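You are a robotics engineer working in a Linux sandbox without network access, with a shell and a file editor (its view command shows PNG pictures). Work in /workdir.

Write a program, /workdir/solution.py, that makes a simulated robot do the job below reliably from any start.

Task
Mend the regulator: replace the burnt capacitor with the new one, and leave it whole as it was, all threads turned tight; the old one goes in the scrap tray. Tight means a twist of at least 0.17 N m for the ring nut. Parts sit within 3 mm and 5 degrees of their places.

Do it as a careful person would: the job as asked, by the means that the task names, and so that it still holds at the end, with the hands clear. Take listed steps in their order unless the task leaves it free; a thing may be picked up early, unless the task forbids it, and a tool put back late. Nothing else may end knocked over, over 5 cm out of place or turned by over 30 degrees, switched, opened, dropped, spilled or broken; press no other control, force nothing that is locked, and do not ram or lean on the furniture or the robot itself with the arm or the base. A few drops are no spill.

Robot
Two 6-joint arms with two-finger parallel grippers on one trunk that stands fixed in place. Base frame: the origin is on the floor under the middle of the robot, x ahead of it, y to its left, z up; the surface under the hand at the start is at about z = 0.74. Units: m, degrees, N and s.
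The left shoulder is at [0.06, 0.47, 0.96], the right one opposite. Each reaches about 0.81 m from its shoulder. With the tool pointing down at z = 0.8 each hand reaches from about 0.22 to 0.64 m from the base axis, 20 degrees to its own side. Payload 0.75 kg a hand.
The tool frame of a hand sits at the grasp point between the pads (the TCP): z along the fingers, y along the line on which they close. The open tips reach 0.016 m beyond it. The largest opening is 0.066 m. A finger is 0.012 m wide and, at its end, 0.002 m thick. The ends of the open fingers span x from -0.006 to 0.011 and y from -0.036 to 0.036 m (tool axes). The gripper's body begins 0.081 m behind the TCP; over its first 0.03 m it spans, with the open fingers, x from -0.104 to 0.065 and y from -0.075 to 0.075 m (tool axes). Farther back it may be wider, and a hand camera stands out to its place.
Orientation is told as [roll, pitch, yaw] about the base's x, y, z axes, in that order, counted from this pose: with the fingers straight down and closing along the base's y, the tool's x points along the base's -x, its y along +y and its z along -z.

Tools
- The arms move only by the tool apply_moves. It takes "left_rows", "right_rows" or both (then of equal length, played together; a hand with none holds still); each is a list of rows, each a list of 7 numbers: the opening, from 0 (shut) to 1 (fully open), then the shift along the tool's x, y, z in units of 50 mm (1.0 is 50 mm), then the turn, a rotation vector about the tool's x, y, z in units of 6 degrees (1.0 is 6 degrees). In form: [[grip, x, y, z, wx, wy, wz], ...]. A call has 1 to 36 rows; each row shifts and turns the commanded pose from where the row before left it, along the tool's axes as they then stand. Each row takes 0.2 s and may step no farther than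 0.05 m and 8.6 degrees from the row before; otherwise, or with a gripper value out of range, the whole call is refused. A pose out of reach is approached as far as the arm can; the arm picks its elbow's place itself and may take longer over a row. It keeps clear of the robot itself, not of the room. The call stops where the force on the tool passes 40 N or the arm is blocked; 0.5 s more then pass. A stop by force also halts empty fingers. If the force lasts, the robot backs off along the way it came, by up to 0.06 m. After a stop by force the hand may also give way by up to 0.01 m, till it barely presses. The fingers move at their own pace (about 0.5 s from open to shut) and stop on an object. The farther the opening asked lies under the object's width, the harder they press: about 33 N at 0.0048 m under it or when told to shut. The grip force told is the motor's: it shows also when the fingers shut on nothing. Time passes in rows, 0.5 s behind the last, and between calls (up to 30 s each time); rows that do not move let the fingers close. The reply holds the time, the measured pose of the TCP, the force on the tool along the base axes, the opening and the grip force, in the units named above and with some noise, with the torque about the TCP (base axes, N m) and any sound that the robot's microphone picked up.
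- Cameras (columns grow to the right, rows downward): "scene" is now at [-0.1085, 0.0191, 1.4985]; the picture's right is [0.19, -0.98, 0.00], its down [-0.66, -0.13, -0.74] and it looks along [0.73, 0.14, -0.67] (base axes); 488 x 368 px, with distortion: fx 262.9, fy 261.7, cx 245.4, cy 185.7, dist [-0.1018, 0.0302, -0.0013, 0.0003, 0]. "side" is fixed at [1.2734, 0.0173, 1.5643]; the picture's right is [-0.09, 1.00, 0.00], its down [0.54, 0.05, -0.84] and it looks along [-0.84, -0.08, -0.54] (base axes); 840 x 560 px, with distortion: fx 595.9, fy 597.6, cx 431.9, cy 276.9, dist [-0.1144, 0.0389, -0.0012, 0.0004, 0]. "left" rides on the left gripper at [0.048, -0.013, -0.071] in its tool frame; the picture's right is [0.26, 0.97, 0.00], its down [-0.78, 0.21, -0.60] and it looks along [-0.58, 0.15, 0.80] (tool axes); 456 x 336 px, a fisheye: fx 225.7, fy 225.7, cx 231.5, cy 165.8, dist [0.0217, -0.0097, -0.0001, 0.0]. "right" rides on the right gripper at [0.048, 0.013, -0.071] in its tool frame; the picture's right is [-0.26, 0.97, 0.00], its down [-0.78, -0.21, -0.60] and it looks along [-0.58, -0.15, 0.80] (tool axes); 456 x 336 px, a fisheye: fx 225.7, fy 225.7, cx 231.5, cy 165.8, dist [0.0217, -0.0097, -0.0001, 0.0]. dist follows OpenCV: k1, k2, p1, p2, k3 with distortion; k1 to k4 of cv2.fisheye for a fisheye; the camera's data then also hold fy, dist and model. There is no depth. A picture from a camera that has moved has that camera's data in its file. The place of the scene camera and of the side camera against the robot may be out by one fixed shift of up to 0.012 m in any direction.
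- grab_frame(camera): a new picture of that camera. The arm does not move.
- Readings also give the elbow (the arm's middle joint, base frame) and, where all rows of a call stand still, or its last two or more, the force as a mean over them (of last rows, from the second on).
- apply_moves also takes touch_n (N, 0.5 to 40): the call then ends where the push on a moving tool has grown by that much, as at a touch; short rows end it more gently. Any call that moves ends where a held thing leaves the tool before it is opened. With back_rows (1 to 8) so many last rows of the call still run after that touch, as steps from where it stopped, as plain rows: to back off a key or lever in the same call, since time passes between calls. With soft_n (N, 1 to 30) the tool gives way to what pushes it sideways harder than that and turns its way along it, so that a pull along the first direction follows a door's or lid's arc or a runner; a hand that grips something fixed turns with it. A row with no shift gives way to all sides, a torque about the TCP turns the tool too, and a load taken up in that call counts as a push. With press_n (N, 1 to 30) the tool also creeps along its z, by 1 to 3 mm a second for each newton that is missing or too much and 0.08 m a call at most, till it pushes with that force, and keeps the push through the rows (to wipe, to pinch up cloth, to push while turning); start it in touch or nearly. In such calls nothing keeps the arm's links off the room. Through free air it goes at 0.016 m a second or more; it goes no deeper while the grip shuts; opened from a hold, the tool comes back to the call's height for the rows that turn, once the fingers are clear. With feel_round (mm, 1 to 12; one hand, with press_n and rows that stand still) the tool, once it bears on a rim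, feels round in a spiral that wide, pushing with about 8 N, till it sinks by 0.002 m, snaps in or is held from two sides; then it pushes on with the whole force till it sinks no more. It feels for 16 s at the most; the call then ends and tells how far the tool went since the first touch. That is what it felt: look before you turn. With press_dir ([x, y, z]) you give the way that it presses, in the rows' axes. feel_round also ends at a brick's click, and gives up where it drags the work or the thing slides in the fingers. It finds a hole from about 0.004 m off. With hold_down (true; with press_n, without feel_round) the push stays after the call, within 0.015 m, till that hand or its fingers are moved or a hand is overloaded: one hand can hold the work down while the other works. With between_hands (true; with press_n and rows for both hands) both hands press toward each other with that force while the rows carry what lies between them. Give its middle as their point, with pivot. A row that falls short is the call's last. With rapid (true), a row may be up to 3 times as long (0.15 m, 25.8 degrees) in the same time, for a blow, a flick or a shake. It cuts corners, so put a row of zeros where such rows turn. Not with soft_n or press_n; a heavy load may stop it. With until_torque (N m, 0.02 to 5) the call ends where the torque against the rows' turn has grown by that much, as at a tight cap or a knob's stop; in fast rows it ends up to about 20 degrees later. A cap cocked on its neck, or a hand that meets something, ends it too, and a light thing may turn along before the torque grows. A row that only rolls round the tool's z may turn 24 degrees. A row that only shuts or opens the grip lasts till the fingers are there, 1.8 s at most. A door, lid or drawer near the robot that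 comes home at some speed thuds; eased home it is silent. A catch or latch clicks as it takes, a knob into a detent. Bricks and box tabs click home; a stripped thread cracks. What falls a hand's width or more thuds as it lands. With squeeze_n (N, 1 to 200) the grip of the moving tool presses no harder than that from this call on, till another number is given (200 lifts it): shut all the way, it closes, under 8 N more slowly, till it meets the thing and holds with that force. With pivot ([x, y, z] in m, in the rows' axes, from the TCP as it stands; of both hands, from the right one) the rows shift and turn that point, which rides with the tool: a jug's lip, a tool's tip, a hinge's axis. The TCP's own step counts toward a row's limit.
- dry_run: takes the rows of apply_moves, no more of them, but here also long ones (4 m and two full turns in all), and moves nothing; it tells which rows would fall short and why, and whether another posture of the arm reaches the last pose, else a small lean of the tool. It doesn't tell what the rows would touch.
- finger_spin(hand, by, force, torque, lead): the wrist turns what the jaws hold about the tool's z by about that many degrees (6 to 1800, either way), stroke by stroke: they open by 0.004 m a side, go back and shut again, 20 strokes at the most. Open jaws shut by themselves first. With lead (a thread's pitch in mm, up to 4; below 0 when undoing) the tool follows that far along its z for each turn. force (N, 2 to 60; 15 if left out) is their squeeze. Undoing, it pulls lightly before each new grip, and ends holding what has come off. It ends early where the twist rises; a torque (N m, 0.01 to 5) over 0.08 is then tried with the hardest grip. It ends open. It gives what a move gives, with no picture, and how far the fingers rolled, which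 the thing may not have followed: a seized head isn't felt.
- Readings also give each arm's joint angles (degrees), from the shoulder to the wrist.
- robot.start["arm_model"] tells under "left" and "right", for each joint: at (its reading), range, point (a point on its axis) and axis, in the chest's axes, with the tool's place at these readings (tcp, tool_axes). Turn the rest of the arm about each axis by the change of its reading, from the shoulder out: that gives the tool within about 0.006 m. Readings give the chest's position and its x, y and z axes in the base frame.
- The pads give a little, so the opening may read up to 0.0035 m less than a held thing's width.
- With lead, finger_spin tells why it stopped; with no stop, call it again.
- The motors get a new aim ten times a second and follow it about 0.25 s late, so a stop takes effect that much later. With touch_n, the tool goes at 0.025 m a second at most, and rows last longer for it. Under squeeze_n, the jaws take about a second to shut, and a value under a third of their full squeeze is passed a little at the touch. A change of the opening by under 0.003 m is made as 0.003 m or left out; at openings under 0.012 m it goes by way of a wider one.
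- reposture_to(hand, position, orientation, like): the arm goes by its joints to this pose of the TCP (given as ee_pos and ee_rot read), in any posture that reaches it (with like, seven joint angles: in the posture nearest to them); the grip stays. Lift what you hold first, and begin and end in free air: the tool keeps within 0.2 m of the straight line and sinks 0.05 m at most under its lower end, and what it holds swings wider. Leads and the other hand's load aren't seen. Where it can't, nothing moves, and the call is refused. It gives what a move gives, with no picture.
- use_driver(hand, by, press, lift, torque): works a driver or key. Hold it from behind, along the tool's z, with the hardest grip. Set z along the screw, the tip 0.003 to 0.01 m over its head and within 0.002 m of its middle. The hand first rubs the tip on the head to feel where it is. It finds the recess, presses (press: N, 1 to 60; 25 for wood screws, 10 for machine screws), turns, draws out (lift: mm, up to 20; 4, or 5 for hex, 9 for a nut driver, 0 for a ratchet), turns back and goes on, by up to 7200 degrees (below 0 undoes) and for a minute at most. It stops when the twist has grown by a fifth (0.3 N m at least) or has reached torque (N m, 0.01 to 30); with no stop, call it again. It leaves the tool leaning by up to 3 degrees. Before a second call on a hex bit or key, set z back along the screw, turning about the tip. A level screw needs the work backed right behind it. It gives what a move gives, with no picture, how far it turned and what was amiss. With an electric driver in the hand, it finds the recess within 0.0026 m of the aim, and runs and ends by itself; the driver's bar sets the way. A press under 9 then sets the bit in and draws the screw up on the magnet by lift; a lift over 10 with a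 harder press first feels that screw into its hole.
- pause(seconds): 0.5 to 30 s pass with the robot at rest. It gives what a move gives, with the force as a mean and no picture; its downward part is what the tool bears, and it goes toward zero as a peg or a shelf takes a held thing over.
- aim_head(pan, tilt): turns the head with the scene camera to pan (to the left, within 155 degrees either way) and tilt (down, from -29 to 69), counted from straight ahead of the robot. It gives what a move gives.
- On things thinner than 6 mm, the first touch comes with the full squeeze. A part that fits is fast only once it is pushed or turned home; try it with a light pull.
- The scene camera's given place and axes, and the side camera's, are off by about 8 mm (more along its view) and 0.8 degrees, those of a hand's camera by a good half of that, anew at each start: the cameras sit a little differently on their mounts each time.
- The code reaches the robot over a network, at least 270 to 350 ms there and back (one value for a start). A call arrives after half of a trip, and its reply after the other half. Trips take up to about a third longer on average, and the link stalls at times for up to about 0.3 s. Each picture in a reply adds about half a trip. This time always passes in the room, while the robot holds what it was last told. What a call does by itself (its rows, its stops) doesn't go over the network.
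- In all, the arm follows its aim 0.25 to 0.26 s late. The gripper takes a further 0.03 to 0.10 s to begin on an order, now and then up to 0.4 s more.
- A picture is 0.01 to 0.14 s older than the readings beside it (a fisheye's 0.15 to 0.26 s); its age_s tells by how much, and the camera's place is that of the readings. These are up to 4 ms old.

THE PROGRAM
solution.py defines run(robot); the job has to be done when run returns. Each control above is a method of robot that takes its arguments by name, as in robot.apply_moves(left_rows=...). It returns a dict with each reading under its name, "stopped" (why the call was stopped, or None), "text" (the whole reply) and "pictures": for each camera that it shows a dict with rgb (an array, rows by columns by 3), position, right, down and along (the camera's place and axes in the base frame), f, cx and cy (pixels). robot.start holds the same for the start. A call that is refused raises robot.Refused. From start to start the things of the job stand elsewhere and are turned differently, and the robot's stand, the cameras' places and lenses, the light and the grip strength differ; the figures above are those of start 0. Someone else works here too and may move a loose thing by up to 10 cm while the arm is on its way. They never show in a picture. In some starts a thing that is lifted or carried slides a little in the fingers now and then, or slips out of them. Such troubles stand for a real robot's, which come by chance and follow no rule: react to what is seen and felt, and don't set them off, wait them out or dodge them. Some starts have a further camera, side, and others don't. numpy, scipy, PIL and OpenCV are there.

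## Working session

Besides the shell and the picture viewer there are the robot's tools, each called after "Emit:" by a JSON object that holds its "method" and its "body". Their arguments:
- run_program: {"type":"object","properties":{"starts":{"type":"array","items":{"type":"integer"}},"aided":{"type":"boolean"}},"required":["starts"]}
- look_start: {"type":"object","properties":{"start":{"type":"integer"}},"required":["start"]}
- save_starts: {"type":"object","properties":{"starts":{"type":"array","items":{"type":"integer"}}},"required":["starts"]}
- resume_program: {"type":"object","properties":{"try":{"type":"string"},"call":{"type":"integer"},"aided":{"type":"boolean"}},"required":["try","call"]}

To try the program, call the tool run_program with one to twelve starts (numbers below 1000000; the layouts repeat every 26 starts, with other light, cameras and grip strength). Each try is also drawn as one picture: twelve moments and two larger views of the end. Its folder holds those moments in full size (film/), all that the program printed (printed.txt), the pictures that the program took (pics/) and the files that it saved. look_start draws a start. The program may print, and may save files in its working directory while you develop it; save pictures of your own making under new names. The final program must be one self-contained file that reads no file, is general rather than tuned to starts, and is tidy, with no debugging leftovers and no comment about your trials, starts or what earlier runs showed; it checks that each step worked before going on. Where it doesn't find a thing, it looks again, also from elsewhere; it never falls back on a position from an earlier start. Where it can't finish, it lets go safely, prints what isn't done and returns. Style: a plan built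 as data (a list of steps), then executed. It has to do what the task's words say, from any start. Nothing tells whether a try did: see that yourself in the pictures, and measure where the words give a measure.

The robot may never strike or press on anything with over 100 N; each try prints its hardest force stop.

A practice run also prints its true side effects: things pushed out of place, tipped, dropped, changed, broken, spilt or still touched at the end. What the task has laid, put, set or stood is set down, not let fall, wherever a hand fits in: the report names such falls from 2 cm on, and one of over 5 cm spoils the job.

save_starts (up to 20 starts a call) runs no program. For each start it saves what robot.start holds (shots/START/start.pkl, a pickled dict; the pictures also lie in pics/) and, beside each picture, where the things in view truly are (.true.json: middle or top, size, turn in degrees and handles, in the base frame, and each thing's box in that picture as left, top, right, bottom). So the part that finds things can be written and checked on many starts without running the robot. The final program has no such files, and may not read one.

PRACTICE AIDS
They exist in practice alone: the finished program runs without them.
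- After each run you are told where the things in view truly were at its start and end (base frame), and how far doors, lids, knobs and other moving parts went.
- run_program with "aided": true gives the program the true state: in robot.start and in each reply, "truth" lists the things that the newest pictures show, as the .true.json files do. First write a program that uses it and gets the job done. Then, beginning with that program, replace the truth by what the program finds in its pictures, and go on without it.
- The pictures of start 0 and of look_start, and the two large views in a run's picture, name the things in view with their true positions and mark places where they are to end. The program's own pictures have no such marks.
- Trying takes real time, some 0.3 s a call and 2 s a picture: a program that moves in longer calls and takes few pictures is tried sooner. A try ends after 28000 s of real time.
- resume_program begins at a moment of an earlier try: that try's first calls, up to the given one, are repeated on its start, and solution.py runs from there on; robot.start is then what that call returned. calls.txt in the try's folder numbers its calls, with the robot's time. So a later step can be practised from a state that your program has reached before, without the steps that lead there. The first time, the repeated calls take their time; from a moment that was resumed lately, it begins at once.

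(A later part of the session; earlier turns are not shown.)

```bash
cd /workdir/dev; cat j1.py; cat harness.py; cat x1.py
```

```text
# ---------------------------------------------------------------- the job

TIP = 16 * MM
PITCH, THREAD = 1.5 * MM, 9 * MM
WORK_SPOT = (0.315, -0.02)
ASIDE = {'knob': (0.295, -0.145), 'nut': (0.295, -0.195), 'cover': (0.295, -0.29)}
REST = {'left': standing(0.30, 0.38, 0.98, 45) @ DOWN, 'right': standing(0.30, -0.32, 0.98, -45) @ DOWN}


def grasp(height, yaw=0.0, tilt=0.0, x=0.0, pad=1.0):
    """A pose of the tool in a thing's axes: the point of the finger tips at pad (mm along the tool's x) lies
    at x and height (mm), and the tool leans back by tilt, with its camera on top."""
    return shift(x * MM, 0, height * MM) @ turn('z', yaw) @ turn('y', tilt) @ DOWN @ shift(-pad * MM, 0, -TIP)


GRASPS = {'regulator': grasp(18, 180, 10, 3), 'knob': grasp(3.5), 'nut': grasp(2), 'cover': grasp(15),
          'burnt capacitor': grasp(22, 0, 35, pad=4), 'new capacitor': grasp(22, 0, 35, pad=4)}
HOLDS = {'knob': grasp(42, 180, 48, 2, -1), 'nut': grasp(42, 180, 48, -45, -1), 'burnt capacitor': grasp(14, 180, 48, -45, -1)}


def up(pose, mm):
    return shift(z=mm * MM) @ pose


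class Trouble(Exception):
    """A step didn't work out."""


class Job:
    def __init__(self, robot):
        self.link = Link(robot)
        self.left, self.right = self.link.hands
        self.bench = Bench(self.link)
        self.regulator = self.bench['regulator']
        self.home = None

    # ---- moving and looking

    def check(self, hand, stopped=None):
        """Makes sure that a move wasn't stopped and that what was held still is."""
        thing = self.bench.held(hand)
        if thing and not self.fits(hand, thing):
            pose = thing.pose
            thing.put(standing(*pose[:2, 3], self.bench.level(pose[:3, 3]), yaw_of(pose)))
            raise Trouble(f'the {thing.name} slipped out of the fingers')
        if stopped:
            raise Trouble(f'the {hand.side} hand was stopped: {stopped}')

    def fits(self, hand, thing):
        return -4.5 < hand.width / MM - SIZES[thing.name][1] < 2

    def travel(self, hand, pose, mm=None, **options):
        """Goes to a pose over the top of whatever stands on the way, and there corrects to within mm."""
        here, held, way = hand.pose, self.bench.held(hand), []
        if np.linalg.norm(pose[:2, 3] - here[:2, 3]) > 0.025:
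            track = np.linspace(here[:3, 3], pose[:3, 3], 20)
            tops = [t.hull[:, 2].max() + (0.022 if t is self.regulator else 0) for t in self.bench.things.values()
                    if t.root.seat is not None and t.root.host is None and t.name != 'table' and t.covers(track, 0.07).any()]
            hang = max(TIP, here[2, 3] - held.hull[:, 2].min()) if held else TIP
            z = max(tops + [TABLE_TOP]) + hang + 0.015
            way = [shift(z=max(0, z - p[2, 3])) @ p for p in (here, pose)]
        self.check(hand, hand.move(*way, pose, **options))
        if mm and gap(hand.pose, pose)[0] > mm * MM:
            self.check(hand, hand.settle(pose, mm, **options))

    def rise(self, hand, mm, step=0.01):
        self.check(hand, hand.move(up(hand.pose, mm), step=step))

    def rest(self, hand):
        if gap(hand.pose, REST[hand.side])[0] > 0.03:
            self.rise(hand, 25)
            self.travel(hand, REST[hand.side], grip=1.0)

    def sight(self, hand, thing, where, heights, grip=None):
        """Looks at a thing from some heights (mm) above the pose where() and follows it if it has been moved."""
        for _ in range(4):
            for height in heights:
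                expected = where()
                self.travel(hand, up(expected, height), grip=grip)
                if not self.bench.look(hand, thing.root):
                    self.look_around(hand, thing.root, where)
                    break
                dist, angle = gap(expected, where())
                if dist > 0.015 or angle > 10:
                    break
            else:
                return
        raise Trouble(f'the {thing.name} could not be made out')

    def look_around(self, hand, thing, where):
        for x, y, height in ((0, 0, 110), (-0.05, 0.05, 150), (-0.05, -0.05, 150)):
            self.travel(hand, shift(x, y) @ up(where(), height))
            if self.bench.look(hand, thing, 0.2):
                return
        raise Trouble(f'the {thing.name} was not found')

    def spot(self, thing, wish):
        """A free place on the table for a thing, as near as may be to the one wished."""
        moves = np.mgrid[-3:4, -8:9].reshape(2, -1).T * 0.01
        size = np.array(SIZES[thing.name]) * MM / 2
        ground = np.mgrid[-1:1:5j, -1:1:5j, 0:1].reshape(3, -1).T * size
        for move in sorted(moves, key=np.linalg.norm):
            pose = standing(*(wish + move), TABLE_TOP, -90)
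            points = apply(pose, ground)
            if not self.bench['board'].covers(points, 0.018).any() and self.bench.free(points, 0.018, thing).all():
                return pose
        raise Trouble(f'there is no room for the {thing.name}')

    # ---- taking and leaving

    def reach(self, hand, thing, grip):
        """Brings the open fingers round a thing."""
        where = lambda: thing.pose @ grip
        top = (max(t.hull[:, 2].max() for t in self.bench.things.values() if t.root is thing.root) - where()[2, 3] + TIP) / MM
        self.sight(hand, thing, where, (top + 55, max(top, 15) + 8), grip=1.0)
        opening = min(1.0, (SIZES[thing.name][1] + 18) * MM / OPENING)
        if opening == 1.0:
            self.travel(hand, up(where(), top + 6), 1.2)
        self.travel(hand, where(), 1.2, step=0.01, grip=opening)

    def take(self, hand, thing, grip):
        self.reach(hand, thing, grip)
        hand.fingers(0)
        if not self.fits(hand, thing):
            self.release(hand)
            raise Trouble(f'the fingers missed the {thing.name}')
        seat = inv(hand.pose) @ thing.pose
        seat[1, 3] = 0.0
        thing.host, thing.seat = hand, seat

    def release(self, hand, mm=30):
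        hand.ease()
        hand.fingers(hand.width + 0.014)
        self.rise(hand, mm)

    def set_down(self, hand, thing, pose, mm=2.5):
        where = pose @ inv(thing.seat)
        self.travel(hand, up(where, 10), mm)
        self.check(hand, hand.move(up(where, -3), step=0.004))
        thing.put(standing(*thing.pose[:2, 3], pose[2, 3], yaw_of(thing.pose)))
        thing.sigma = on_surface(3, 3)
        self.release(hand)

    def steady(self, hold):
        """The left hand pins the regulator to the table with the tips of its shut fingers."""
        hand, where = self.left, lambda: self.regulator.pose @ hold
        self.rise(hand, 15)
        if hand.grip:
            self.sight(hand, self.regulator, where, (45,))
        self.travel(hand, up(where(), 15), grip=0.0)
        self.travel(hand, up(where(), 5), 1.5, step=0.005)
        self.check(hand, hand.move(where(), push=-10 * UP))

    # ---- the steps

    def survey(self):
        for hand in (self.right, self.left):
            self.rest(hand)
        bench = self.bench
        for pan, tilt in ((12, 50), (0, 44), (25, 56)):
            self.link.call('aim_head', pan=pan, tilt=tilt)
            pic = bench.picture(None)
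            for name, radius, swing in (('board', 0.3, 20), ('regulator', 0.33, 180), ('tray', 0.33, 90), ('new capacitor', 0.33, 90)):
                board = bench['board']
                if bench[name].seat is None and (name == 'board' or board.seat is not None):
                    around = standing(0.55, 0.1, 0, -90) if name == 'board' else board.pose
                    pose, score = bench.search(pic, pic.told, bench[name], around, radius, swing, None, [TABLE_TOP if name == 'board' else BOARD_TOP])
                    if score > SURE:
                        bench[name].put(pose)
            missing = [t.name for t in bench.things.values() if t.seat is None]
            if not missing:
                return
        raise Trouble('not found: ' + ', '.join(missing))

    def bring(self):
        hand, thing = self.left, self.regulator
        self.take(hand, thing, GRASPS['regulator'])
        self.home = self.home or (standing(*thing.pose[:2, 3], BOARD_TOP, yaw_of(thing.pose)), hand.offset)
        self.rise(hand, 15)
        self.set_down(hand, thing, self.spot(thing, WORK_SPOT))

    def pull(self, part):
        hand = self.right
        self.steady(HOLDS[part.name])
        self.take(hand, part, GRASPS[part.name])
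        self.rise(hand, 28, step=0.002)

    def unscrew(self, nut):
        hand, where = self.right, lambda: nut.pose @ GRASPS['nut']
        self.steady(HOLDS['nut'])
        self.reach(hand, nut, GRASPS['nut'])
        for stroke in range(14):
            hand.fingers(0)
            if not self.fits(hand, nut):
                raise Trouble('the fingers missed the nut')
            self.check(hand, hand.roll(-180))
            nut.seat = up(SEATS['nut'], min(THREAD, (stroke + 1) * PITCH / 2) / MM)
            hand.fingers(0.036)
            self.check(hand, hand.roll(180))
            if stroke % 3 == 1:
                self.bench.look(hand, self.regulator, 0)
            self.travel(hand, where())
        hand.fingers(0)
        nut.put(nut.pose, hand)
        nut.seat[1, 3] = 0.0
        self.rise(hand, 24, step=0.004)

    def remove(self, name):
        part, hand = self.bench[name], self.right
        if name == 'nut':
            self.unscrew(part)
        elif name == 'cover':
            self.rest(self.left)
            self.take(hand, part, GRASPS[name])
            self.rise(hand, 62, step=0.006)
        else:
            self.pull(part)
        if name in ASIDE:
            self.bench.look(hand, self.regulator)
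            self.set_down(hand, part, self.spot(part, ASIDE[name]))
        else:
            self.scrap(part)

    def scrap(self, part):
        hand, tray = self.right, self.bench['tray']

        def place():
            x, y, z = tray.pose[:3, 3] + 4 * MM * UP - 0.015 * unit((tray.pose[:3, 3] - hand.arm.shoulder) * [1, 1, 0])
            return min((standing(x, y, z, yaw) for yaw in range(-130, -60, 5)), key=lambda p: hand.strain(p @ inv(part.seat)))

        self.sight(hand, tray, lambda: place() @ inv(part.seat), (60,))
        self.set_down(hand, part, place())
        part.seat = None

    def fetch(self, part):
        hand, grip = self.right, GRASPS[part.name]
        if part.name == 'new capacitor':
            part.put(part.pose @ turn('z', wrap(yaw_of(part.pose) + 90, 180) - 90 - yaw_of(part.pose)))
            if hand.arm.stretch(part.pose @ grip) > self.left.arm.stretch(part.pose @ turn('z', 180) @ grip):
                hand, grip = self.left, turn('z', 180) @ grip
            self.rise(self.left, 35)
            self.rest(self.left if hand is self.right else self.right)
        self.take(hand, part, grip)
        self.rise(hand, 20, step=0.005)
        return hand


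PLAN = [
    ('survey',), ('bring',), ('remove', 'knob'), ('remove', 'nut'), ('remove', 'cover'), ('remove', 'burnt capacitor'),
]


# ================================================================ DEV HARNESS
import builtins, pickle, time, os, traceback
np.set_printoptions(suppress=True, linewidth=220, precision=1)
def note(*a):
    with open('dbg.txt', 'a') as f: builtins.print(*a, file=f)
def rpy(T): return Rotation.from_matrix((T @ DOWN)[:3, :3]).as_euler('xyz', degrees=True)
def fmt(T): return f'{T[:3,3]*1000}{rpy(T)}'
def fmo(T): return f"{T[:3,3]*1000}{Rotation.from_matrix(T[:3,:3]).as_euler('xyz', degrees=True)}"
def mmdeg(d): return np.r_[d[:3]*1000, np.degrees(d[3:])]
DEV = {'n': 0, 'truth': None, 'pics': 0}
_call = Link.call
def call(self, name, **a):
    r = _call(self, name, **a); DEV['n'] += 1
    if r.get('truth'): DEV['truth'] = r['truth']
    s = f"#{DEV['n']} {name[:6]} t={r.get('time_s')}"
    for h in self.hands:
        if (h.side + '_rows' in a or a.get('hand') == h.side) and name != 'dry_run':
            s += f" {h.side[0].upper()}{len(a.get(h.side + '_rows', []))} {fmt(h.pose)} F{h.force} T{np.round(h.torque*100).astype(int)} w{h.width*1000:.1f} g{h.squeeze:.0f}"
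    s += ' ' + ' '.join(f'{k}={np.round(v,2) if not isinstance(v,str) else v}' for k, v in a.items() if 'rows' not in k)
    extra = [l for l in r['text'].split('\n') if l.strip() and not l.startswith(('left_', 'right_', 'time_s', 'chest', 'head', 'left joints', 'right joints'))]
    note(s, ('STOP ' + str(r['stopped'])[:100]) if r.get('stopped') else '', extra if extra and name != 'grab_frame' else '')
    return r
Link.call = call
def truth(name): return [t for t in DEV['truth'] if t['name'] == name and 'centre' in t][0]
def checkpoint(job, tag):
    robot, job.link.robot = job.link.robot, None
    def plain(o):
        return o
    with open(f"ck_{DEV['n']:03d}_{tag}.pkl", 'wb') as f:
        P = pickle.Pickler(f); P.persistent_id = lambda o: o.__name__ if isinstance(o, type) and globals().get(o.__name__) is o and o.__module__ == __name__ else None
        P.dump((job, DEV))
    job.link.robot = robot
    note(f"== checkpoint {DEV['n']} {tag}")
def restore(robot, path):
    with open(path, 'rb') as f:
        U = pickle.Unpickler(f); U.persistent_load = lambda n: globals()[n]
        job, dev = U.load()
    DEV.update(dev); job.link.robot = robot
    return job
def draw(pic, camera, scene, only=None, sc=2, gamma=0.8):
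    im = cv2.resize(((pic.rgb[:, :, ::-1] / 255.) ** gamma * 255).astype(np.uint8), None, fx=sc, fy=sc, interpolation=cv2.INTER_CUBIC)
    cs, _ = cv2.findContours(cv2.resize(pic.blocked.astype(np.uint8), None, fx=sc, fy=sc, interpolation=cv2.INTER_NEAREST), cv2.RETR_LIST, cv2.CHAIN_APPROX_SIMPLE); cv2.drawContours(im, cs, -1, (255, 100, 0), 1)
    for shapes, pose in (only or scene):
        P, D, ch = outline(pic, camera, shapes, pose, scene)
        if not len(P): continue
        for u, c in zip((pic.project(apply(inv(camera) @ pose, P)) + 0.5) * sc - 0.5, ch): cv2.circle(im, tuple(np.round(u * 16).astype(int)), 12, (0, 255, 0) if c.any() else (255, 0, 255), -1, cv2.LINE_AA, 4)
    return im
def grid(ims, cols=2, out='/workdir/v/a.png'):
    ims = list(ims); h = max(i.shape[0] for i in ims); w = max(i.shape[1] for i in ims)
    ims = [cv2.copyMakeBorder(i, 0, h - i.shape[0], 0, w - i.shape[1], 0) for i in ims]
    while len(ims) % cols: ims.append(np.zeros_like(ims[0]))
    cv2.imwrite(out, np.vstack([np.hstack(ims[i:i + cols]) for i in range(0, len(ims), cols)]))

NAMES={'brown job board':'board','scrap tray':'tray','regulator base':'regulator','regulator cover':'cover','ring nut':'nut','speed knob':'knob','burnt capacitor':'burnt capacitor','new capacitor':'new capacitor'}
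def tposes(truth):
    return {NAMES[t['name']]:(standing(*t['centre'][:2],t['foot_top_z'][0],t['yaw']),t.get('tilt',0)) for t in truth or [] if t['name'] in NAMES and 'foot_top_z' in t and 'centre' in t}
def truthline():
    tp=tposes(DEV['truth'])
    out=[]
    for n,(p,t) in tp.items():
        if n in('board','tray'): continue
        if 'regulator' in tp and n in SEATS and gap(p,tp['regulator'][0]@SEATS[n])[0]<.06:
            d=inv(tp['regulator'][0]@SEATS[n])@p; out.append(f"{n[:5]} seat{np.round(d[:3,3]*1e3).astype(int)} y{yaw_of(d):.0f} t{t}")
        else: out.append(f"{n[:5]} {np.round(p[:3,3]*1e3).astype(int)} y{yaw_of(p):.0f} t{t}")
    return ' | '.join(out)
if 'Bench' in globals():
    _look,_align,_grip,_picture,_search=Bench.look,Bench.align,Bench.check_grip,Bench.picture,Bench.search
    def picture(self,hand):
        DEV['pic']=pic=_picture(self,hand)
        if DEV['truth']: note('     T:',truthline())
        return pic
    def align(self,*a):
        r=_align(self,*a); DEV['scores']={t.name[:5]:round(s,2) for t,s in r[2].items()}; return r
    def search(self,pic,camera,thing,*a):
        r=_search(self,pic,camera,thing,*a); note('     search',thing.name,fmo(r[0]),round(r[1],2)); return r
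    def check_grip(self,pic,hand):
        t=self.held(hand); b=t.seat; r=_grip(self,pic,hand); note('     grip',t.name,round(r,2),'moved',mmdeg(between(b,t.seat)),'seat',t.seat[:3,3]*1e3); return r
    def look(self,hand,target,*a):
        import copy as _c
        before={n:(t.host.name if isinstance(t.host,Thing) else t.host.side if t.host else None,t.seat,t.sigma) for n,t in self.things.items()}
        hs=[(h.q,h.offset,h.looks,h.width,h.mount,h.usual) for h in self.link.hands]; was=inv(target.pose)@hand.pose
        r=_look(self,hand,target,*a); pic=DEV.pop('pic')
        tp=tposes(DEV['truth'])
        note('     look',hand.side,target.name,r,DEV['scores'],'off',mmdeg(between(hand.read,hand.pose)),'rel',mmdeg(between(was,inv(target.pose)@hand.pose)),'err',mmdeg(between(tp[target.name][0],target.pose))[[0,1,5]] if target.name in tp else '')
        cv2.imwrite(f"l_{DEV['n']:03d}.jpg",draw(pic,hand.pose@hand.mount,self.scene(hand)))
        pickle.dump((pic.data,hand.side,target.name,a,before,hs,DEV['truth']),open(f"k_{DEV['n']:03d}.pkl",'wb'))
        return r
    Bench.look,Bench.align,Bench.check_grip,Bench.picture,Bench.search=look,align,check_grip,picture,search
def peek(job,camera):
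    job.link.call('grab_frame',camera=camera); note('     T:',truthline())
def play(job,plan):
    for name,*args in plan:
        note('=====',name,args); getattr(job,name)(*args); DEV.pop('pic',None); checkpoint(job,name+''.join(a[:4] for a in args))
def run(robot):
    j=restore(robot,'/workdir/runs/020_start0/ck_198_removeburn.pkl'); L,R=j.left,j.right; b=j.bench
    for h in (L,R): h.usual=h.offset.copy(); h.looks=3
    for n,t in b.things.items(): t.shapes=SHAPES[n]
    part=b['new capacitor']; hand=j.fetch(part); DEV.pop('pic',None); checkpoint(j,'fetched')
    where=lambda: j.regulator.pose@SEATS[part.name]@inv(part.seat)
    j.sight(hand,j.regulator,where,(50,16)); DEV.pop('pic',None); checkpoint(j,'hover')
    rel=lambda: note('   at',fmo(inv(j.regulator.pose@SEATS[part.name])@part.pose))
    hand.settle(up(where(),8),0.5,tries=8); rel(); peek(j,hand.side)
    hand.move(up(where(),4),step=0.002); rel(); peek(j,hand.side)
    for f in (2,5,8,12,16):
        hand.move(frame(np.r_[where()[:2,3],hand.pose[2,3]],where()[:3,:3]),push=-f*UP); rel(); peek(j,hand.side)
```

```bash
cd /workdir; ls runs; ls runs/021*; cat runs/021*/dbg.txt | cut -c1-330; cat dev/show.py dev/f.sh dev/g.sh dev/sub.py dev/off.py
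```

```text
003_start0
004_start0
005_start0
006_start1
006_start6
006_start8
007_start0
007_start10
007_start4
007_start9
008_start0
009_start0
010_start0
011_start0
012_start0
013_start0
014_start0
015_start0
016_start0
017_start0
018_start0
019_start0
020_start0
021_start0
calls.txt
ck_211_fetched.pkl
ck_215_hover.pkl
dbg.txt
film
film.png
k_203.pkl
k_205.pkl
k_213.pkl
k_215.pkl
l_203.jpg
l_205.jpg
l_213.jpg
l_215.jpg
pics
printed.txt
solution.py
#199 apply_ t=394.4 L7 [314.6  35.3 795.3][ 0.6 47.2 91. ] F[ 6.4 -6.2 -9.7] T[-26  22 -16] w0.0 g26   
#200 apply_ t=396.5 R6 [440.5 -33.6 852.6][  -1.3   34.9 -131. ] F[ 0.8  0.8 -8.6] T[ 29 -16  -5] w48.8 g0   
#201 apply_ t=401.9 R22 [ 290.9 -316.3  981.8][  1.   -0.7 -46.1] F[6.7 6.4 0.1] T[ 31 -17  -6] w65.8 g0   
#202 apply_ t=405.0 L11 [434.7  88.2 867.4][ 0.7 34.8 89.4] F[-11.5   7.7   0.6] T[-12 -25  25] w66.0 g0   
#203 grab_f t=None camera=left  
     T: cover [ 291 -299  740] y-89 t0 | new c [427  75 766] y-90 t0 | nut [ 289 -196  740] y-99 t0 | knob [ 295 -139  740] y-94 t0 | burnt [434 -31 768] y50 t90 | regul [309 -25 740] y-90 t0
     look left new capacitor True {'board': 0.58, 'tray': 0.87, 'regul': 0.47, 'knob': 0.69, 'new c': 0.66} off [ 5.5 -3.1  2.7  0.1 -2.7 -0.3] rel [-1.  -1.   2.4  0.1 -0.2 -0.5] err [ 6.6 -2.6 -1.1]
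#204 apply_ t=407.7 L5 [433.6  84.8 818.4][-0.1 34.9 88.8] F[ 2.6 -1.5  3.9] T[ 10  28 -32] w66.0 g0   
#205 grab_f t=None camera=left  
     T: cover [ 291 -299  740] y-89 t0 | new c [427  75 766] y-90 t0 | nut [ 289 -196  740] y-99 t0 | knob [ 295 -139  740] y-94 t0 | burnt [434 -31 768] y50 t90 | regul [309 -25 740] y-90 t0
     look left new capacitor True {'board': 0.57, 'tray': 0.81, 'regul': 0.46, 'new c': 0.68} off [ 5.6 -2.7  1.7  0.6 -2.7 -0.4] rel [-0.4  0.  -0.8  0.1  0.3  0.5] err [ 6.5 -2.7 -1.5]
#206 apply_ t=410.6 L5 [432.1  83.8 798.1][ 0.3 34.8 88.9] F[-0.7  1.3  3.3] T[  4  27 -25] w54.1 g0   
#207 apply_ t=412.2 L4 [432.7  83.7 799. ][ 0.3 35.  88.8] F[-10.    5.3   3.1] T[  3 -32  20] w54.1 g0   
#208 apply_ t=413.8 L4 [432.9  83.4 799.3][-0.1 35.1 88.1] F[-9.7  5.5  2.5] T[ -6 -25  29] w54.1 g0   
#209 apply_ t=415.4 L4 [434.2  84.5 799. ][-0.4 35.1 87.7] F[-2.2  2.   3.7] T[-8 23 -7] w54.1 g0   
#210 apply_ t=417.1 L1 [434.9  84.5 798.9][-0.5 35.1 88. ] F[0.7 0.5 3.6] T[  3  26 -29] w34.7 g33   
#211 apply_ t=419.6 L8 [435.8  83.9 820.4][-0.2 35.2 87.9] F[-1.  -0.9 -8.9] T[ -6 -26  26] w34.7 g33   
== checkpoint 211 fetched
#212 apply_ t=422.4 L10 [311.1   8.6 826.2][-0.6 34.7 89.4] F[ 0.8 -0.5  4.5] T[ 15  26 -28] w34.7 g33   
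#213 grab_f t=None camera=left  
     T: cover [ 291 -299  740] y-89 t0 | new c seat[-3 -4 47] y2 t1 | nut [ 289 -196  740] y-99 t0 | knob [ 295 -139  740] y-94 t0 | burnt [434 -31 768] y-118 t90 | regul [309 -25 740] y-90 t0
     grip new capacitor 0.53 moved [-0.2  0.  -0.9  0.2 -0.3 -0.2] seat [-9.1  0.  33. ]
     look left regulator True {'board': 0.71, 'regul': 0.6, 'knob': 0.68} off [ 3.8 -4.2  2.  -0.1 -2.4 -0.3] rel [-1.5 -0.3 -1.4 -0.3  0.2  0.3] err [ 5.1 -2.3 -0.2]
#214 apply_ t=424.9 L5 [316.    7.2 796.4][-0.5 35.5 88.9] F[-5.6  7.   5.6] T[  7  25 -34] w34.7 g33   
#215 grab_f t=None camera=left  
     T: cover [ 291 -299  740] y-89 t0 | new c seat[-1  2 18] y1 t0 | nut [ 289 -196  740] y-99 t0 | knob [ 295 -139  740] y-94 t0 | burnt [434 -31 768] y-118 t90 | regul [309 -25 740] y-90 t0
     grip new capacitor 0.36 moved [ 0.1  0.  -0.1  0.1  0.1 -0.1] seat [-9.   0.1 32.8]
     look left regulator True {'board': 0.91, 'tray': 0.36, 'regul': 0.59} off [ 4.  -3.6  0.5  0.1 -2.3 -0.2] rel [-0.1  0.6 -0.9 -0.  -0.1  0.1] err [ 4.9 -2.5 -0.1]
== checkpoint 215 hover
#216 apply_ t=427.3 L4 [314.8   4.3 788. ][-0.7 35.7 89.2] F[-2.8  4.8  5.7] T[  6  26 -28] w34.7 g34   
#217 apply_ t=428.9 L4 [313.3   5.6 784.3][-0.6 35.3 88.8] F[-4.5  4.3  2.4] T[ -4 -15  23] w34.7 g32   
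#218 apply_ t=430.5 L4 [312.5   7.6 782.4][-0.1 34.9 89.5] F[  7.4 -10.   -7.6] T[  8  19 -23] w34.7 g33   
#219 apply_ t=432.1 L4 [313.7   5.9 789. ][-0.7 35.4 88.9] F[ 2.7 -2.5 -8.2] T[-3 19 -2] w34.7 g33   
#220 apply_ t=433.8 L4 [314.9   5.7 786.9][-0.3 35.5 89.4] F[-5.8  6.9  4.3] T[ 2 -1  8] w34.7 g33   
#221 apply_ t=435.4 L4 [315.3   6.5 785.4][-0.7 35.2 89. ] F[-1.   2.7  3.9] T[ -2  29 -14] w34.7 g34   
#222 apply_ t=437.0 L4 [314.4   7.3 784.6][-0.4 35.  89.3] F[ 6.1 -7.2 -8.1] T[-2 -3 10] w34.7 g33   
#223 apply_ t=438.6 L4 [314.5   6.8 785.7][-0.3 35.2 89.5] F[ 4.5 -6.9 -8.6] T[ -5 -26  25] w34.7 g33   
   at [-0.7  0.5  7.7][-0.2  0.1  0.2]
#224 grab_f t=None camera=left  
     T: cover [ 291 -299  740] y-89 t0 | new c seat[-1  0  9] y1 t0 | nut [ 289 -196  740] y-99 t0 | knob [ 295 -139  740] y-94 t0 | burnt [434 -31 768] y-118 t90 | regul [309 -25 740] y-90 t0
#225 apply_ t=440.9 L5 [313.    5.4 781.7][-0.7 35.3 88.9] F[0.2 1.7 7.2] T[  5  26 -37] w34.7 g33   
   at [ 0.8 -0.8  3.7][ 0.2 -0.1 -0. ]
#226 grab_f t=None camera=left  
     T: cover [ 291 -299  740] y-89 t0 | new c seat[ 0 -1  5] y0 t1 | nut [ 289 -196  740] y-99 t0 | knob [ 295 -139  740] y-94 t0 | burnt [434 -31 768] y-118 t90 | regul [309 -26 740] y-89 t0
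#227 apply_ t=443.2 L5 [313.1   5.2 781.7][-0.7 35.2 88.8] F[-0.5 -0.7  4.7] T[  1 -16   4] w34.7 g33   
   at [ 1.  -0.7  3.7][ 0.2  0.  -0.2]
#228 grab_f t=None camera=left  
     T: cover [ 291 -299  740] y-89 t0 | new c seat[ 0 -1  5] y0 t1 | nut [ 289 -196  740] y-99 t0 | knob [ 295 -139  740] y-94 t0 | burnt [434 -31 768] y-118 t90 | regul [309 -26 740] y-89 t0
#229 apply_ t=446.1 L8 [313.    6.2 780.7][ 0.1 35.1 89.5] F[-4.7  4.4 11.3] T[-26 -24  19] w34.7 g34   
   at [-0.1 -1.1  2.6][-0.5  0.2  0. ]
#230 grab_f t=None camera=left  
     T: cover [ 291 -299  740] y-89 t0 | new c seat[ 0 -1  4] y0 t0 | nut [ 289 -196  740] y-99 t0 | knob [ 295 -139  740] y-94 t0 | burnt [434 -31 768] y-118 t90 | regul [309 -25 740] y-89 t0
#231 apply_ t=449.0 L8 [313.3   7.1 778.6][-0.4 35.3 89.1] F[ 4.3 -5.3 11.7] T[-31  24 -10] w34.7 g33   
   at [-1.  -0.7  0.6][-0.1 -0.  -0. ]
#232 grab_f t=None camera=left  
     T: cover [ 291 -299  740] y-89 t0 | new c seat[ 0 -1  2] y0 t0 | nut [ 289 -196  740] y-99 t0 | knob [ 295 -139  740] y-94 t0 | burnt [434 -31 768] y-118 t90 | regul [309 -24 740] y-89 t0
#233 apply_ t=452.5 L10 [313.7   6.8 776.4][-0.4 35.1 89.4] F[-3.8  4.6 25.2] T[-35  18 -17] w34.7 g33   ['heard: snap']
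   at [-0.7 -0.2 -1.6][-0.1  0.1  0.3]
#234 grab_f t=None camera=left  
     T: cover [ 291 -299  740] y-89 t0 | new c seat[ 0 -1 -1] y0 t0 | nut [ 289 -196  740] y-99 t0 | knob [ 295 -139  740] y-94 t0 | burnt [434 -31 768] y-118 t90 | regul [309 -24 740] y-89 t0
#235 apply_ t=456.0 L11 [313.9   6.3 776.4][-0.4 35.  89.3] F[ 4.1 -5.8 20.7] T[-29   9 -20] w34.7 g33   
   at [-0.3 -0.  -1.6][-0.1  0.2  0.2]
#236 grab_f t=None camera=left  
     T: cover [ 291 -299  740] y-89 t0 | new c seat[ 0 -1 -1] y0 t0 | nut [ 289 -196  740] y-99 t0 | knob [ 295 -139  740] y-94 t0 | burnt [434 -31 768] y-118 t90 | regul [309 -25 740] y-89 t0
import sys,pickle,cv2,numpy as np
# show.py scale cols gamma files...
sc,cols,g=float(sys.argv[1]),int(sys.argv[2]),float(sys.argv[3]); ims=[]
for f in sys.argv[4:]:
    crop=None
    if ':' in f: f,c=f.split(':'); crop=list(map(int,c.split(',')))
    im=pickle.load(open(f,'rb'))[0]['rgb'][:,:,::-1] if f.endswith('pkl') else cv2.imread(f)
    if crop: im=im[crop[1]:crop[3],crop[0]:crop[2]]
    im=cv2.resize(((np.asarray(im)/255.)**g*255).astype(np.uint8),None,fx=sc,fy=sc,interpolation=cv2.INTER_CUBIC if sc>1 else cv2.INTER_AREA)
    cv2.putText(im,'/'.join(f.split('/')[-2:]),(5,14),0,0.5,(0,255,255),1); ims.append(im)
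h=max(i.shape[0] for i in ims); w=max(i.shape[1] for i in ims)
ims=[cv2.copyMakeBorder(i,0,h-i.shape[0],0,w-i.shape[1],0) for i in ims]
while len(ims)%cols: ims.append(np.zeros_like(ims[0]))
cv2.imwrite('/workdir/v/a.png',np.vstack([np.hstack(ims[i:i+cols]) for i in range(0,len(ims),cols)]))
grep -v -E "grab_f|^#.*g[0-9]+ *$" $1 | cut -c1-${2:-250}
grep -v -E "grab_f" $1 | sed -E 's/(cover|nut|knob|burnt|new c) \[[^]]*\] y-?[0-9]+ t(0|90)( \| |$)//g' | cut -c1-${2:-230}
def sub(f,*pairs):
    s=open('/workdir/dev/'+f).read()
    for a,b in zip(pairs[::2],pairs[1::2]):
        assert a in s,(f,a)
        s=s.replace(a,b)
    open('/workdir/dev/'+f,'w').write(s)
import sys; sys.path.insert(0,'/workdir/dev')
exec(''.join(open('/workdir/dev/'+f).read() for f in ('g1.py','v1.py','f1.py','m1.py','w1.py','b1.py','j1.py','harness.py')))
Bench.look,Bench.align,Bench.check_grip,Bench.picture,Bench.search=_look,_align,_grip,_picture,_search
class FakeRobot:
    def __init__(s,st): s.start=pickle.load(open(f'/workdir/shots/{st}/start.pkl','rb'))
class FakeLink: pass
def loadk(f):
    """bench, hand, target, pic, truth as they were before that look"""
    data,side,target,a,before,hs,truth=pickle.load(open(f,'rb'))
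    st=int(f.split('start')[1].split('/')[0])
    link=FakeLink(); link.hands=[]
    start=pickle.load(open('/workdir/shots/0/start.pkl','rb'))
    for s,(q,off,sig,w,m,*rest) in zip(('left','right'),hs):
        h=Hand.__new__(Hand); h.side=s; h.arm=Arm(start,s); h.q,h.offset,h.width,h.mount=q,off,w,m; h.read=h.arm.forward(q); h.usual=rest[0] if rest else off; h.looks=sig if rest else 3; link.hands.append(h)
    b=Bench(link); H={h.side:h for h in link.hands}
    for n,(host,seat,sig) in before.items(): b[n].host=H.get(host) or (b[host] if host else None); b[n].seat=seat; b[n].sigma=sig
    hand=H[side]; pic=without_fingers(Picture(data),hand.mount,hand.width); b.picture=lambda h:pic
    return b,hand,b[target],pic,{n:p for n,(p,t) in tposes(truth).items() if t<3}
```

View /workdir/start0/pics/000_scene.png

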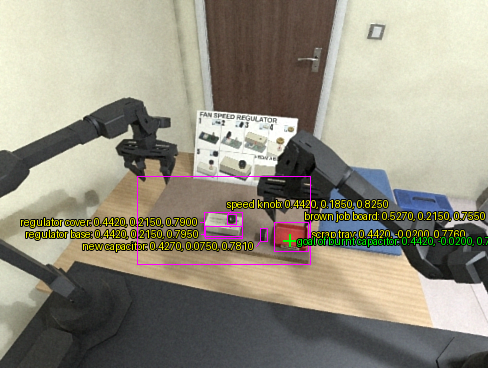

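```bash
cd /workdir; cat runs/020*/dbg.txt | cut -c1-260 | sed -n 1,130p
```

```text
===== survey []
#1 apply_ t=1.9 R6 [ 285.9   -0.4 1044. ][-2.1  1.   0.1] F[12.4 24.   8.1] T[-34   5  -3] w66.0 g0   
#2 apply_ t=6.0 R16 [ 298.1 -324.1  983.6][  0.5   0.6 -44.9] F[8.2 5.1 1.2] T[-25  20   2] w66.0 g0   
#3 apply_ t=8.0 L6 [ 352.   365.1 1079.5][ 0.2  0.4 -0.1] F[-7.4  3.  -6.4] T[-18 -32  -4] w66.0 g0   
#4 apply_ t=11.7 L14 [299.2 381.3 984.2][-0.4 -0.2 44.8] F[ 6.7 -2.8  3.2] T[ 6 38 -2] w66.0 g0   
#5 aim_he t=13.1 pan=12 tilt=50  
#6 grab_f t=None camera=scene  
     T: cover seat[0 0 0] y0 t0 | new c [427  75 766] y-90 t0 | nut seat[0 0 0] y0 t0 | knob seat[0 0 0] y0 t0 | regul [442 215 764] y-90 t0
     search board [540.4 207.2 740. ][  0.    0.  -90.2] 0.67
     search regulator [457.2 209.  764. ][  0.    0.  -89.9] 0.72
     search tray [456.8 -26.4 764. ][  0.    0.  -90.5] 0.75
     search new capacitor [440.1  68.4 766. ][  0.    0.  -87.7] 0.84
== checkpoint 6 survey
===== bring []
#7 apply_ t=19.1 L14 [459.7 209.3 902.2][ 0.1  9.7 90.3] F[-11.5   6.6  -0.4] T[13  2 -4] w66.0 g0   
#8 grab_f t=None camera=left  
     T: cover seat[0 0 0] y0 t0 | new c [427  75 766] y-90 t0 | nut seat[0 0 0] y0 t0 | knob seat[0 0 0] y0 t0 | regul [442 215 764] y-90 t0
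     search regulator [438.8 219.2 764. ][  0.    0.  -89.2] 0.83
     look left regulator True {'board': 0.6, 'regul': 0.88} off [ 5.9 -4.2  0.3 -0.9 -2.3 -0.5] rel [ 8.7 13.7  0.3  2.3 -0.9 -0.6] err [ 7.3 -1.6  0.2]
#9 apply_ t=22.7 L5 [446.9 213.3 859.1][-0.1 10.1 90.2] F[ 2.1 -1.   4.2] T[22 31 -7] w66.0 g0   
#10 grab_f t=None camera=left  
     T: cover seat[0 0 0] y0 t0 | new c [427  75 766] y-90 t0 | nut seat[0 0 0] y0 t0 | knob seat[0 0 0] y0 t0 | regul [442 215 764] y-90 t0
     look left regulator True {'board': 0.76, 'regul': 0.88} off [ 6.3 -4.4 -0.5 -0.8 -2.1 -0.6] rel [ 0.5  0.3 -0.4 -0.2  0.   0. ] err [ 7.4 -1.6  0.2]
#11 apply_ t=25.2 L4 [448.4 213.2 853.9][ 0.   9.9 90.2] F[-3.4  1.5  2.9] T[ 5 36  1] w66.0 g0   
#12 apply_ t=26.9 L4 [450.3 214.6 855.1][-0.1 10.  90.3] F[ 5.3 -3.3 -2.3] T[ 22  32 -13] w66.0 g0   
#13 apply_ t=29.6 L9 [450.3 215.5 797.9][ 0.1  9.7 90.6] F[ 1.8 -1.3  5. ] T[ 21  30 -10] w66.0 g0   
#14 apply_ t=31.2 L4 [449.5 214.4 797.1][-0.  10.  89.7] F[ 7.1 -3.8  0.6] T[24 32 -9] w66.0 g0   
#15 apply_ t=33.0 L1 [449.4 214.3 797. ][-0.  10.  89.7] F[ 9.2 -4.9  0.4] T[ 32  44 -13] w56.8 g33   
#16 apply_ t=34.8 L5 [449.2 213.9 812. ][-0.  10.3 89.8] F[  0.8  -0.3 -11.1] T[-16 -33  11] w56.8 g33   
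#17 apply_ t=39.0 L17 [312.3 -16.6 775.3][ 0.2  8.6 89.4] F[ 0.8 -2.3  2.7] T[35 18 -6] w56.8 g32   
#18 apply_ t=40.6 L4 [313.4 -16.9 774.8][ 0.5  9.2 89.5] F[  6.5 -11.7  -9.6] T[25  2 -9] w56.8 g33   
#19 apply_ t=42.3 L4 [314.1 -17.9 780.5][ 0.1 10.  89.6] F[  8.4 -14.5 -10.2] T[-3  2  3] w56.8 g33   
#20 apply_ t=43.9 L4 [315.3 -16.6 782.1][ 0.1  9.9 89.5] F[  6.6 -12.   -9. ] T[27 24  1] w56.8 g33   
#21 apply_ t=45.5 L4 [316.4 -18.2 782.7][ 0.  10.1 89.6] F[-7.8 14.9  1. ] T[-22 -10  -3] w56.8 g33   
#22 apply_ t=47.8 L7 [315.4 -19.8 772.3][-0.1  9.9 89.6] F[-7.1 13.2  6.7] T[  4  31 -11] w56.8 g33   
#23 apply_ t=49.0 L2 [315.4 -20.  772.3][-0.1 10.  89.6] F[ 1.8 -3.9 -2.7] T[27 10 -6] w56.8 g33   
#24 apply_ t=50.4 L1 [315.5 -20.1 772.3][-0.1 10.  89.6] F[ 1.1 -1.8  0.8] T[29 27 -2] w66.0 g0   
#25 apply_ t=52.6 L7 [317.4 -24.4 809.9][-0.7 11.2 89.3] F[ 3.  -5.5 -7.4] T[-34  -8   5] w66.0 g0   
== checkpoint 25 bring
===== remove ['knob']
#26 apply_ t=54.5 L5 [317.3 -24.4 825.4][-0.6 11.1 89.1] F[ 1.6 -3.9 -8.2] T[-31 -11   7] w66.0 g0   
#27 apply_ t=57.3 L10 [315.6 -10.9 840.2][ 0.  48.  90.5] F[ 6.9 -9.6 -6.6] T[ 16 -26  17] w66.0 g0   
#28 grab_f t=None camera=left  
     T: cover seat[0 0 0] y0 t0 | new c [427  75 766] y-90 t0 | nut seat[0 0 0] y0 t0 | knob seat[0 0 0] y0 t0 | regul [309 -20 740] y-90 t0
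     look left regulator True {'board': 0.59, 'tray': 0.39, 'regul': 0.58} off [ 5.1 -0.2 -2.8  0.4 -2.1  0.3] rel [ 1.1 -1.   0.3  0.1 -0.4 -0.3] err [ 7.1 -0.7 -0.2]
#29 apply_ t=60.0 L5 [314.4 -10.7 805.9][-0.2 48.  89.4] F[-4.2  8.3  5.6] T[-11   9 -24] w0.0 g25   
#30 apply_ t=61.8 L5 [319.  -11.3 798.5][ 0.2 47.9 90.1] F[-5.7  6.   4.4] T[ 24 -25  20] w0.0 g26   
#31 apply_ t=63.5 L4 [316.9 -12.1 799.2][ 0.  48.1 89.9] F[  7.6 -10.6  -8.8] T[-13  20 -34] w0.0 g26   
#32 apply_ t=66.3 L10 [314.8 -12.1 792.8][ 1.  48.1 91. ] F[-3.6  3.9 19. ] T[ -4 -17  24] w0.0 g25   
#33 apply_ t=70.1 R15 [315.4 -50.3 880.2][  0.4  -0.3 -90.1] F[ -6.8 -10.8  -0.2] T[ 31 -10  -1] w66.0 g0   
#34 grab_f t=None camera=right  
     T: cover seat[0 0 0] y0 t0 | new c [427  75 766] y-90 t0 | nut seat[0 0 0] y0 t0 | knob seat[0 0 0] y0 t0 | regul [309 -20 740] y-90 t0
     search regulator [306.9 -13.9 740. ][  0.    0.  -86.6] 0.42
     search regulator [315.9 -22.5 740. ][  0.    0.  -93.2] 0.37
     look right regulator True {'board': 0.46, 'tray': 0.57, 'regul': 0.38} off [ 4.4 -9.3  1.6  0.4 -1.  -4. ] rel [ 7.7  6.2  1.6  1.   0.4 -2.9] err [ 6.  -2.2 -1.3]
#35 apply_ t=76.5 R5 [319.5 -53.2 840.5][  0.7   0.4 -91.7] F[0.2 0.6 3.9] T[-35   9   3] w66.0 g0   
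#36 grab_f t=None camera=right  
     T: cover seat[0 0 0] y0 t0 | new c [427  75 766] y-90 t0 | nut seat[0 0 0] y0 t0 | knob seat[0 0 0] y0 t0 | regul [309 -20 740] y-90 t0
     search regulator [314.7 -22.8 740. ][  0.    0.  -90.6] 0.34
     look right regulator True {'board': 0.79, 'tray': 0.46, 'regul': 0.33} off [ 6.  -8.3  3.1  0.3 -0.  -3.6] rel [-1.7  2.3  0.9 -1.  -0.1  1.6] err [ 5.8 -2.9 -2.5]
#37 apply_ t=83.2 R6 [318.4 -54.4 818.8][  0.2   0.9 -93.6] F[1.5 0.6 7.3] T[ 12  21 -10] w48.1 g0   
#38 apply_ t=84.9 R4 [319.5 -54.8 818.2][  0.5   0.7 -93.4] F[ -2.  -10.2   6.5] T[ 53  14 -19] w48.1 g0   
#39 apply_ t=86.5 R4 [319.2 -54.6 818.2][  0.4   0.6 -93.4] F[ 0.9 -7.4  8.9] T[ 29  14 -10] w48.1 g0   
#40 apply_ t=88.1 R4 [319.  -54.2 817.8][  0.2   0.8 -93.4] F[ 2.5 -3.9  7.8] T[ 34  18 -17] w48.1 g0   
#41 apply_ t=89.8 R4 [319.1 -54.3 817.8][  0.2   0.7 -93.3] F[-0.8 -8.6  7. ] T[ 81  12 -19] w48.1 g0   
#42 apply_ t=91.4 R4 [318.6 -54.6 817.4][  0.    0.6 -93.2] F[ 4.2 -1.6  8.7] T[ 45  11 -17] w48.1 g0   
#43 apply_ t=92.6 R1 [317.6 -54.6 817.6][ -0.3   0.5 -93.3] F[ 1.4 -5.2  8.4] T[101  -5 -19] w29.0 g33   
#44 apply_ t=97.0 R18 [302.1 -44.9 847.8][  0.1   1.  -89.8] F[ 1.7  2.8 -7.6] T[ 24 -18   1] w29.0 g33   ['heard: pop']
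#45 grab_f t=None camera=right  
     T: cover seat[0 0 0] y0 t0 | new c [427  75 766] y-90 t0 | nut seat[0 0 0] y0 t0 | knob seat[-11 -15  30] y3 t1 | regul [312 -19 740] y-88 t0
     grip knob 0.49 moved [-0.2 -0.1 -0.1  0.   1.6 -8.2] seat [ 1.  -0.1 24.5]
     look right regulator True {'board': 0.77, 'tray': 0.44, 'regul': 0.47} off [ 4.7 -8.   3.5  0.3  0.1 -3.4] rel [-0.1 -4.2  0.5 -0.1 -0.  -0.2] err [ 5.3 -3.9 -4.1]
#46 apply_ t=100.9 R11 [ 293.3 -149.9  774.2][ -0.6  -1.6 -99.1] F[0.3 1.4 5.6] T[-29  15   9] w29.0 g33   
#47 apply_ t=102.5 R4 [ 295.7 -144.7  773.4][ -0.1  -1.  -99.2] F[-4.4 -7.1  4.1] T[-19  22  -5] w29.0 g33   
#48 apply_ t=104.5 R6 [ 295.1 -144.8  764.9][ -0.2  -0.8 -99.1] F[-3.6 -6.8 13.6] T[18  0  0] w29.0 g33   
#49 apply_ t=105.8 R2 [ 295.4 -144.5  765.1][ -0.2  -0.7 -99. ] F[ 4.6  5.3 -4.2] T[-32  15   2] w29.0 g34   
#50 apply_ t=107.0 R1 [ 296.2 -143.5  765.1][  0.   -0.3 -99. ] F[ 5.5  8.2 -5.7] T[-28  13   7] w43.0 g0   
#51 apply_ t=109.2 R7 [ 298.3 -141.4  797.9][  0.2   0.  -98.9] F[ 0.   1.1 -7.6] T[ 23 -24   6] w43.0 g0   
== checkpoint 51 removeknob
===== remove ['nut']
#52 apply_ t=111.0 L5 [313.   -9.8 806.2][-0.1 47.4 89.9] F[ 7.5 -8.8 -8.9] T[-12  19 -27] w0.0 g26   
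#53 apply_ t=113.3 L7 [321.1  31.6 806.8][-0.1 48.  87.7] F[-4.3  3.4  3.5] T[ 10 -11   4] w0.0 g26   
#54 apply_ t=115.1 L5 [319.6  34.3 797.9][-0.1 47.9 87.6] F[ 1.7 -2.6  3.4] T[ 23 -25  10] w0.0 g26   
#55 apply_ t=118.0 L10 [318.2  32.9 793. ][ 0.4 48.4 88.4] F[ 3.2 -2.9 16.2] T[ 19 -29  12] w0.0 g26   
#56 apply_ t=120.8 R10 [315.1 -55.6 857.8][ -0.2  -0.4 -92.6] F[ -6.  -11.7   0.2] T[ 30 -17  -4] w66.0 g0   
#57 grab_f t=None camera=right  
     T: cover seat[0 0 0] y0 t0 | new c [427  75 766] y-90 t0 | nut seat[0 0 0] y0 t0 | knob [ 295 -139  740] y-94 t0 | regul [312 -19 740] y-88 t0
     look right regulator True {'board': 0.64, 'tray': 0.49, 'regul': 0.46, 'knob': 0.43} off [ 5.6 -7.7  0.4 -1.3  0.2 -3.9] rel [-0.4 -0.5 -3.  -0.2 -1.6 -3.5] err [ 5.4 -3.8 -1.2]
#58 apply_ t=123.5 R5 [319.  -54.6 816.4][ -0.5  -0.6 -89.2] F[0.8 1.1 4.1] T[-30  11   7] w66.0 g0   
#59 grab_f t=None camera=right  
     T: cover seat[0 0 0] y0 t0 | new c [427  75 766] y-90 t0 | nut seat[0 0 0] y0 t0 | knob [ 295 -139  740] y-94 t0 | regul [312 -19 740] y-88 t0
     look right regulator True {'board': 0.76, 'tray': 0.36, 'regul': 0.48, 'knob': 0.49} off [ 6.3 -7.2  0.5 -1.9  0.5 -3.8] rel [-0.3  0.8  0.3 -0.3 -0.6  0.1] err [ 5.5 -3.7 -1.3]
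#60 apply_ t=126.2 R5 [316.8 -56.5 799.6][ -0.3  -0.4 -89.3] F[0.3 2.1 4.4] T[-26  24  -2] w43.0 g0   
#61 apply_ t=127.8 R4 [318.  -51.7 799.4][  0.1   0.3 -89.2] F[-0.3 -1.2  2.5] T[-28  21  -2] w43.0 g0   
#62 apply_ t=129.5 R4 [316.7 -53.4 799. ][ -0.1  -0.2 -89.2] F[ 7.5 12.2 -6.5] T[17 -6 -4] w43.0 g0   
#63 apply_ t=131.1 R4 [316.8 -53.6 799.3][ -0.1  -0.1 -89.2] F[ 5.4  8.8 -5.1] T[-7  8 -4] w43.0 g0   
#64 apply_ t=132.7 R4 [318.5 -54.9 799.7][  0.1  -0.4 -89.2] F[ 3.3  6.7 -5.5] T[-17  23  -8] w43.0 g0   
#65 apply_ t=134.3 R4 [317.9 -53.7 800.3][  0.   -0.1 -89.2] F[ 5.8 10.  -5.4] T[-34   4  10] w43.0 g0   
#66 apply_ t=135.6 R1 [318.1 -53.4 800.5][ -0.1   0.1 -89.3] F[ 6.8 12.  -0.4] T[-44   0   5] w23.7 g33   
#67 apply_ t=138.2 R9 [317.2 -51.9 801.1][ 0.  -0.6 90.3] F[ 1.5  4.  -2.4] T[19 -7  6] w23.7 g33   
#68 apply_ t=139.4 R1 [317.4 -52.1 801.3][ 0.  -0.6 90.5] F[ 5.7  8.8 -5.8] T[  9   6 -11] w35.9 g0   
#69 apply_ t=142.1 R9 [317.9 -53.  801.1][  0.2   0.5 -88.9] F[ 3.9  5.9 -5. ] T[-13   7  -1] w35.9 g0   
#70 apply_ t=143.7 R4 [317.9 -53.  800.9][ -0.    0.3 -89.6] F[-5.9 -7.8  1.4] T[ 19 -11   2] w35.9 g0   
#71 apply_ t=144.9 R1 [318.  -52.9 800.9][ -0.    0.3 -89.6] F[-6.  -9.   0.4] T[ 30 -19  -3] w23.7 g33   
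#72 apply_ t=147.6 R9 [318.  -53.1 801.3][ 0.3 -0.  89.4] F[-6.3 -9.2  2. ] T[ 27  20 -10] w23.7 g33   
#73 apply_ t=148.8 R1 [318.2 -53.  801.2][ 0.2  0.1 90.4] F[-0.2  0.7  2.7] T[-33  11   3] w35.9 g0   
#74 apply_ t=151.4 R9 [318.1 -53.  801. ][ -0.3  -0.1 -89.3] F[0.5 2.7 2.7] T[-24  24  -8] w35.9 g0   
#75 grab_f t=None camera=right  
     T: cover seat[0 1 0] y0 t0 | new c [427  75 766] y-90 t0 | nut seat[0 1 1] y-1 t0 | knob [ 295 -139  740] y-94 t0 | regul [312 -20 740] y-88 t0
     look right regulator True {'board': 0.79, 'tray': 0.39, 'regul': 0.47, 'knob': 0.46} off [ 6.5 -7.2  0.3 -2.   0.6 -4. ] rel [-0.3 -0.1  0.1  0.  -0.1 -0.2] err [ 5.9 -3.2 -1.3]
#76 apply_ t=153.8 R4 [319.4 -54.7 800.7][  0.1  -0.2 -89.6] F[ 7.3 13.1 -4.9] T[-23  25  -6] w35.9 g0   
#77 apply_ t=155.0 R1 [319.2 -54.8 800.9][  0.1  -0.1 -89.6] F[ 4.6  7.7 -2. ] T[ 3 -2  0] w23.7 g33   
#78 apply_ t=157.7 R9 [316.4 -53.1 801.2][-0.  -0.3 89.7] F[ 2.3  5.6 -0.6] T[23 15 -4] w23.7 g33   
#79 apply_ t=158.9 R1 [318.2 -54.3 801.7][-0.  -0.3 90.5] F[ 4.   8.5 -5.3] T[-4  3 -1] w35.9 g0   
#80 apply_ t=161.5 R9 [318.1 -55.7 801.3][  0.1  -0.  -89.4] F[ 6.3  9.9 -4.4] T[-23  15  -2] w35.9 g0   
#81 apply_ t=163.1 R4 [318.3 -53.6 803.7][  0.    0.3 -89.5] F[-7.5 -9.5  2.1] T[ 21 -23   1] w35.9 g0   
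#82 apply_ t=164.3 R1 [318.1 -53.6 803.9][ -0.2   0.2 -89.5] F[ -6.2 -10.1   1.4] T[ 39 -26  -7] w23.7 g33   
#83 apply_ t=166.9 R9 [319.2 -55.6 804.5][ 0.2  0.4 89.7] F[ -6.  -10.7   6. ] T[-43  15   3] w23.7 g33   
#84 apply_ t=168.2 R1 [319.9 -54.7 804.1][ 0.1  0.3 90.1] F[-5.1 -8.4  3.5] T[-27  19  -3] w35.9 g0   
#85 apply_ t=170.8 R9 [320.3 -52.3 803.5][  0.    0.2 -89.7] F[1.4 1.4 2.7] T[-20  28  -4] w35.9 g0   
#86 apply_ t=172.4 R4 [318.7 -54.8 802.3][  0.    0.1 -89.7] F[ 8.7 12.7 -5.7] T[-31  19  -5] w35.9 g0   
#87 apply_ t=173.6 R1 [318.8 -54.8 802.5][  0.    0.1 -89.5] F[ 5.   7.3 -0.6] T[-5  5 -7] w23.7 g33   
#88 apply_ t=176.3 R9 [317.7 -54.1 803.2][ 0.1 -0.2 89.9] F[ 6.6 12.   0.8] T[  2  33 -10] w23.7 g33   
#89 apply_ t=177.3 R1 [317.7 -54.2 803.3][-0.  -0.2 90.5] F[ 7.5 11.6 -4.7] T[-8 14 -3] w35.9 g0   
#90 apply_ t=179.9 R9 [317.3 -54.9 803.5][ -0.1  -0.  -89. ] F[ 8.2 13.  -4.4] T[-23  21  -4] w35.9 g0   
#91 grab_f t=None camera=right  
     T: cover seat[0 0 0] y0 t0 | new c [427  75 766] y-90 t0 | nut seat[0 0 4] y177 t0 | knob [ 295 -139  740] y-94 t0 | regul [312 -22 740] y-88 t0
     look right regulator True {'board': 0.81, 'tray': 0.43, 'regul': 0.51, 'knob': 0.52} off [ 6.9 -6.4  0.7 -2.1  1.  -4. ] rel [-1.5  0.5  0.4 -0.4 -0.1  0.2] err [ 5.8 -1.9 -1.6]
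#92 apply_ t=182.4 R4 [319.2 -54.2 804.2][ -0.   -0.2 -89.6] F[ 7.2 12.  -4.3] T[-21  24  -5] w35.9 g0   
#93 apply_ t=183.6 R1 [318.9 -54.3 804.4][  0.    0.1 -89.6] F[ 4.7  7.6 -1.4] T[ 1  1 -2] w23.7 g33   
```

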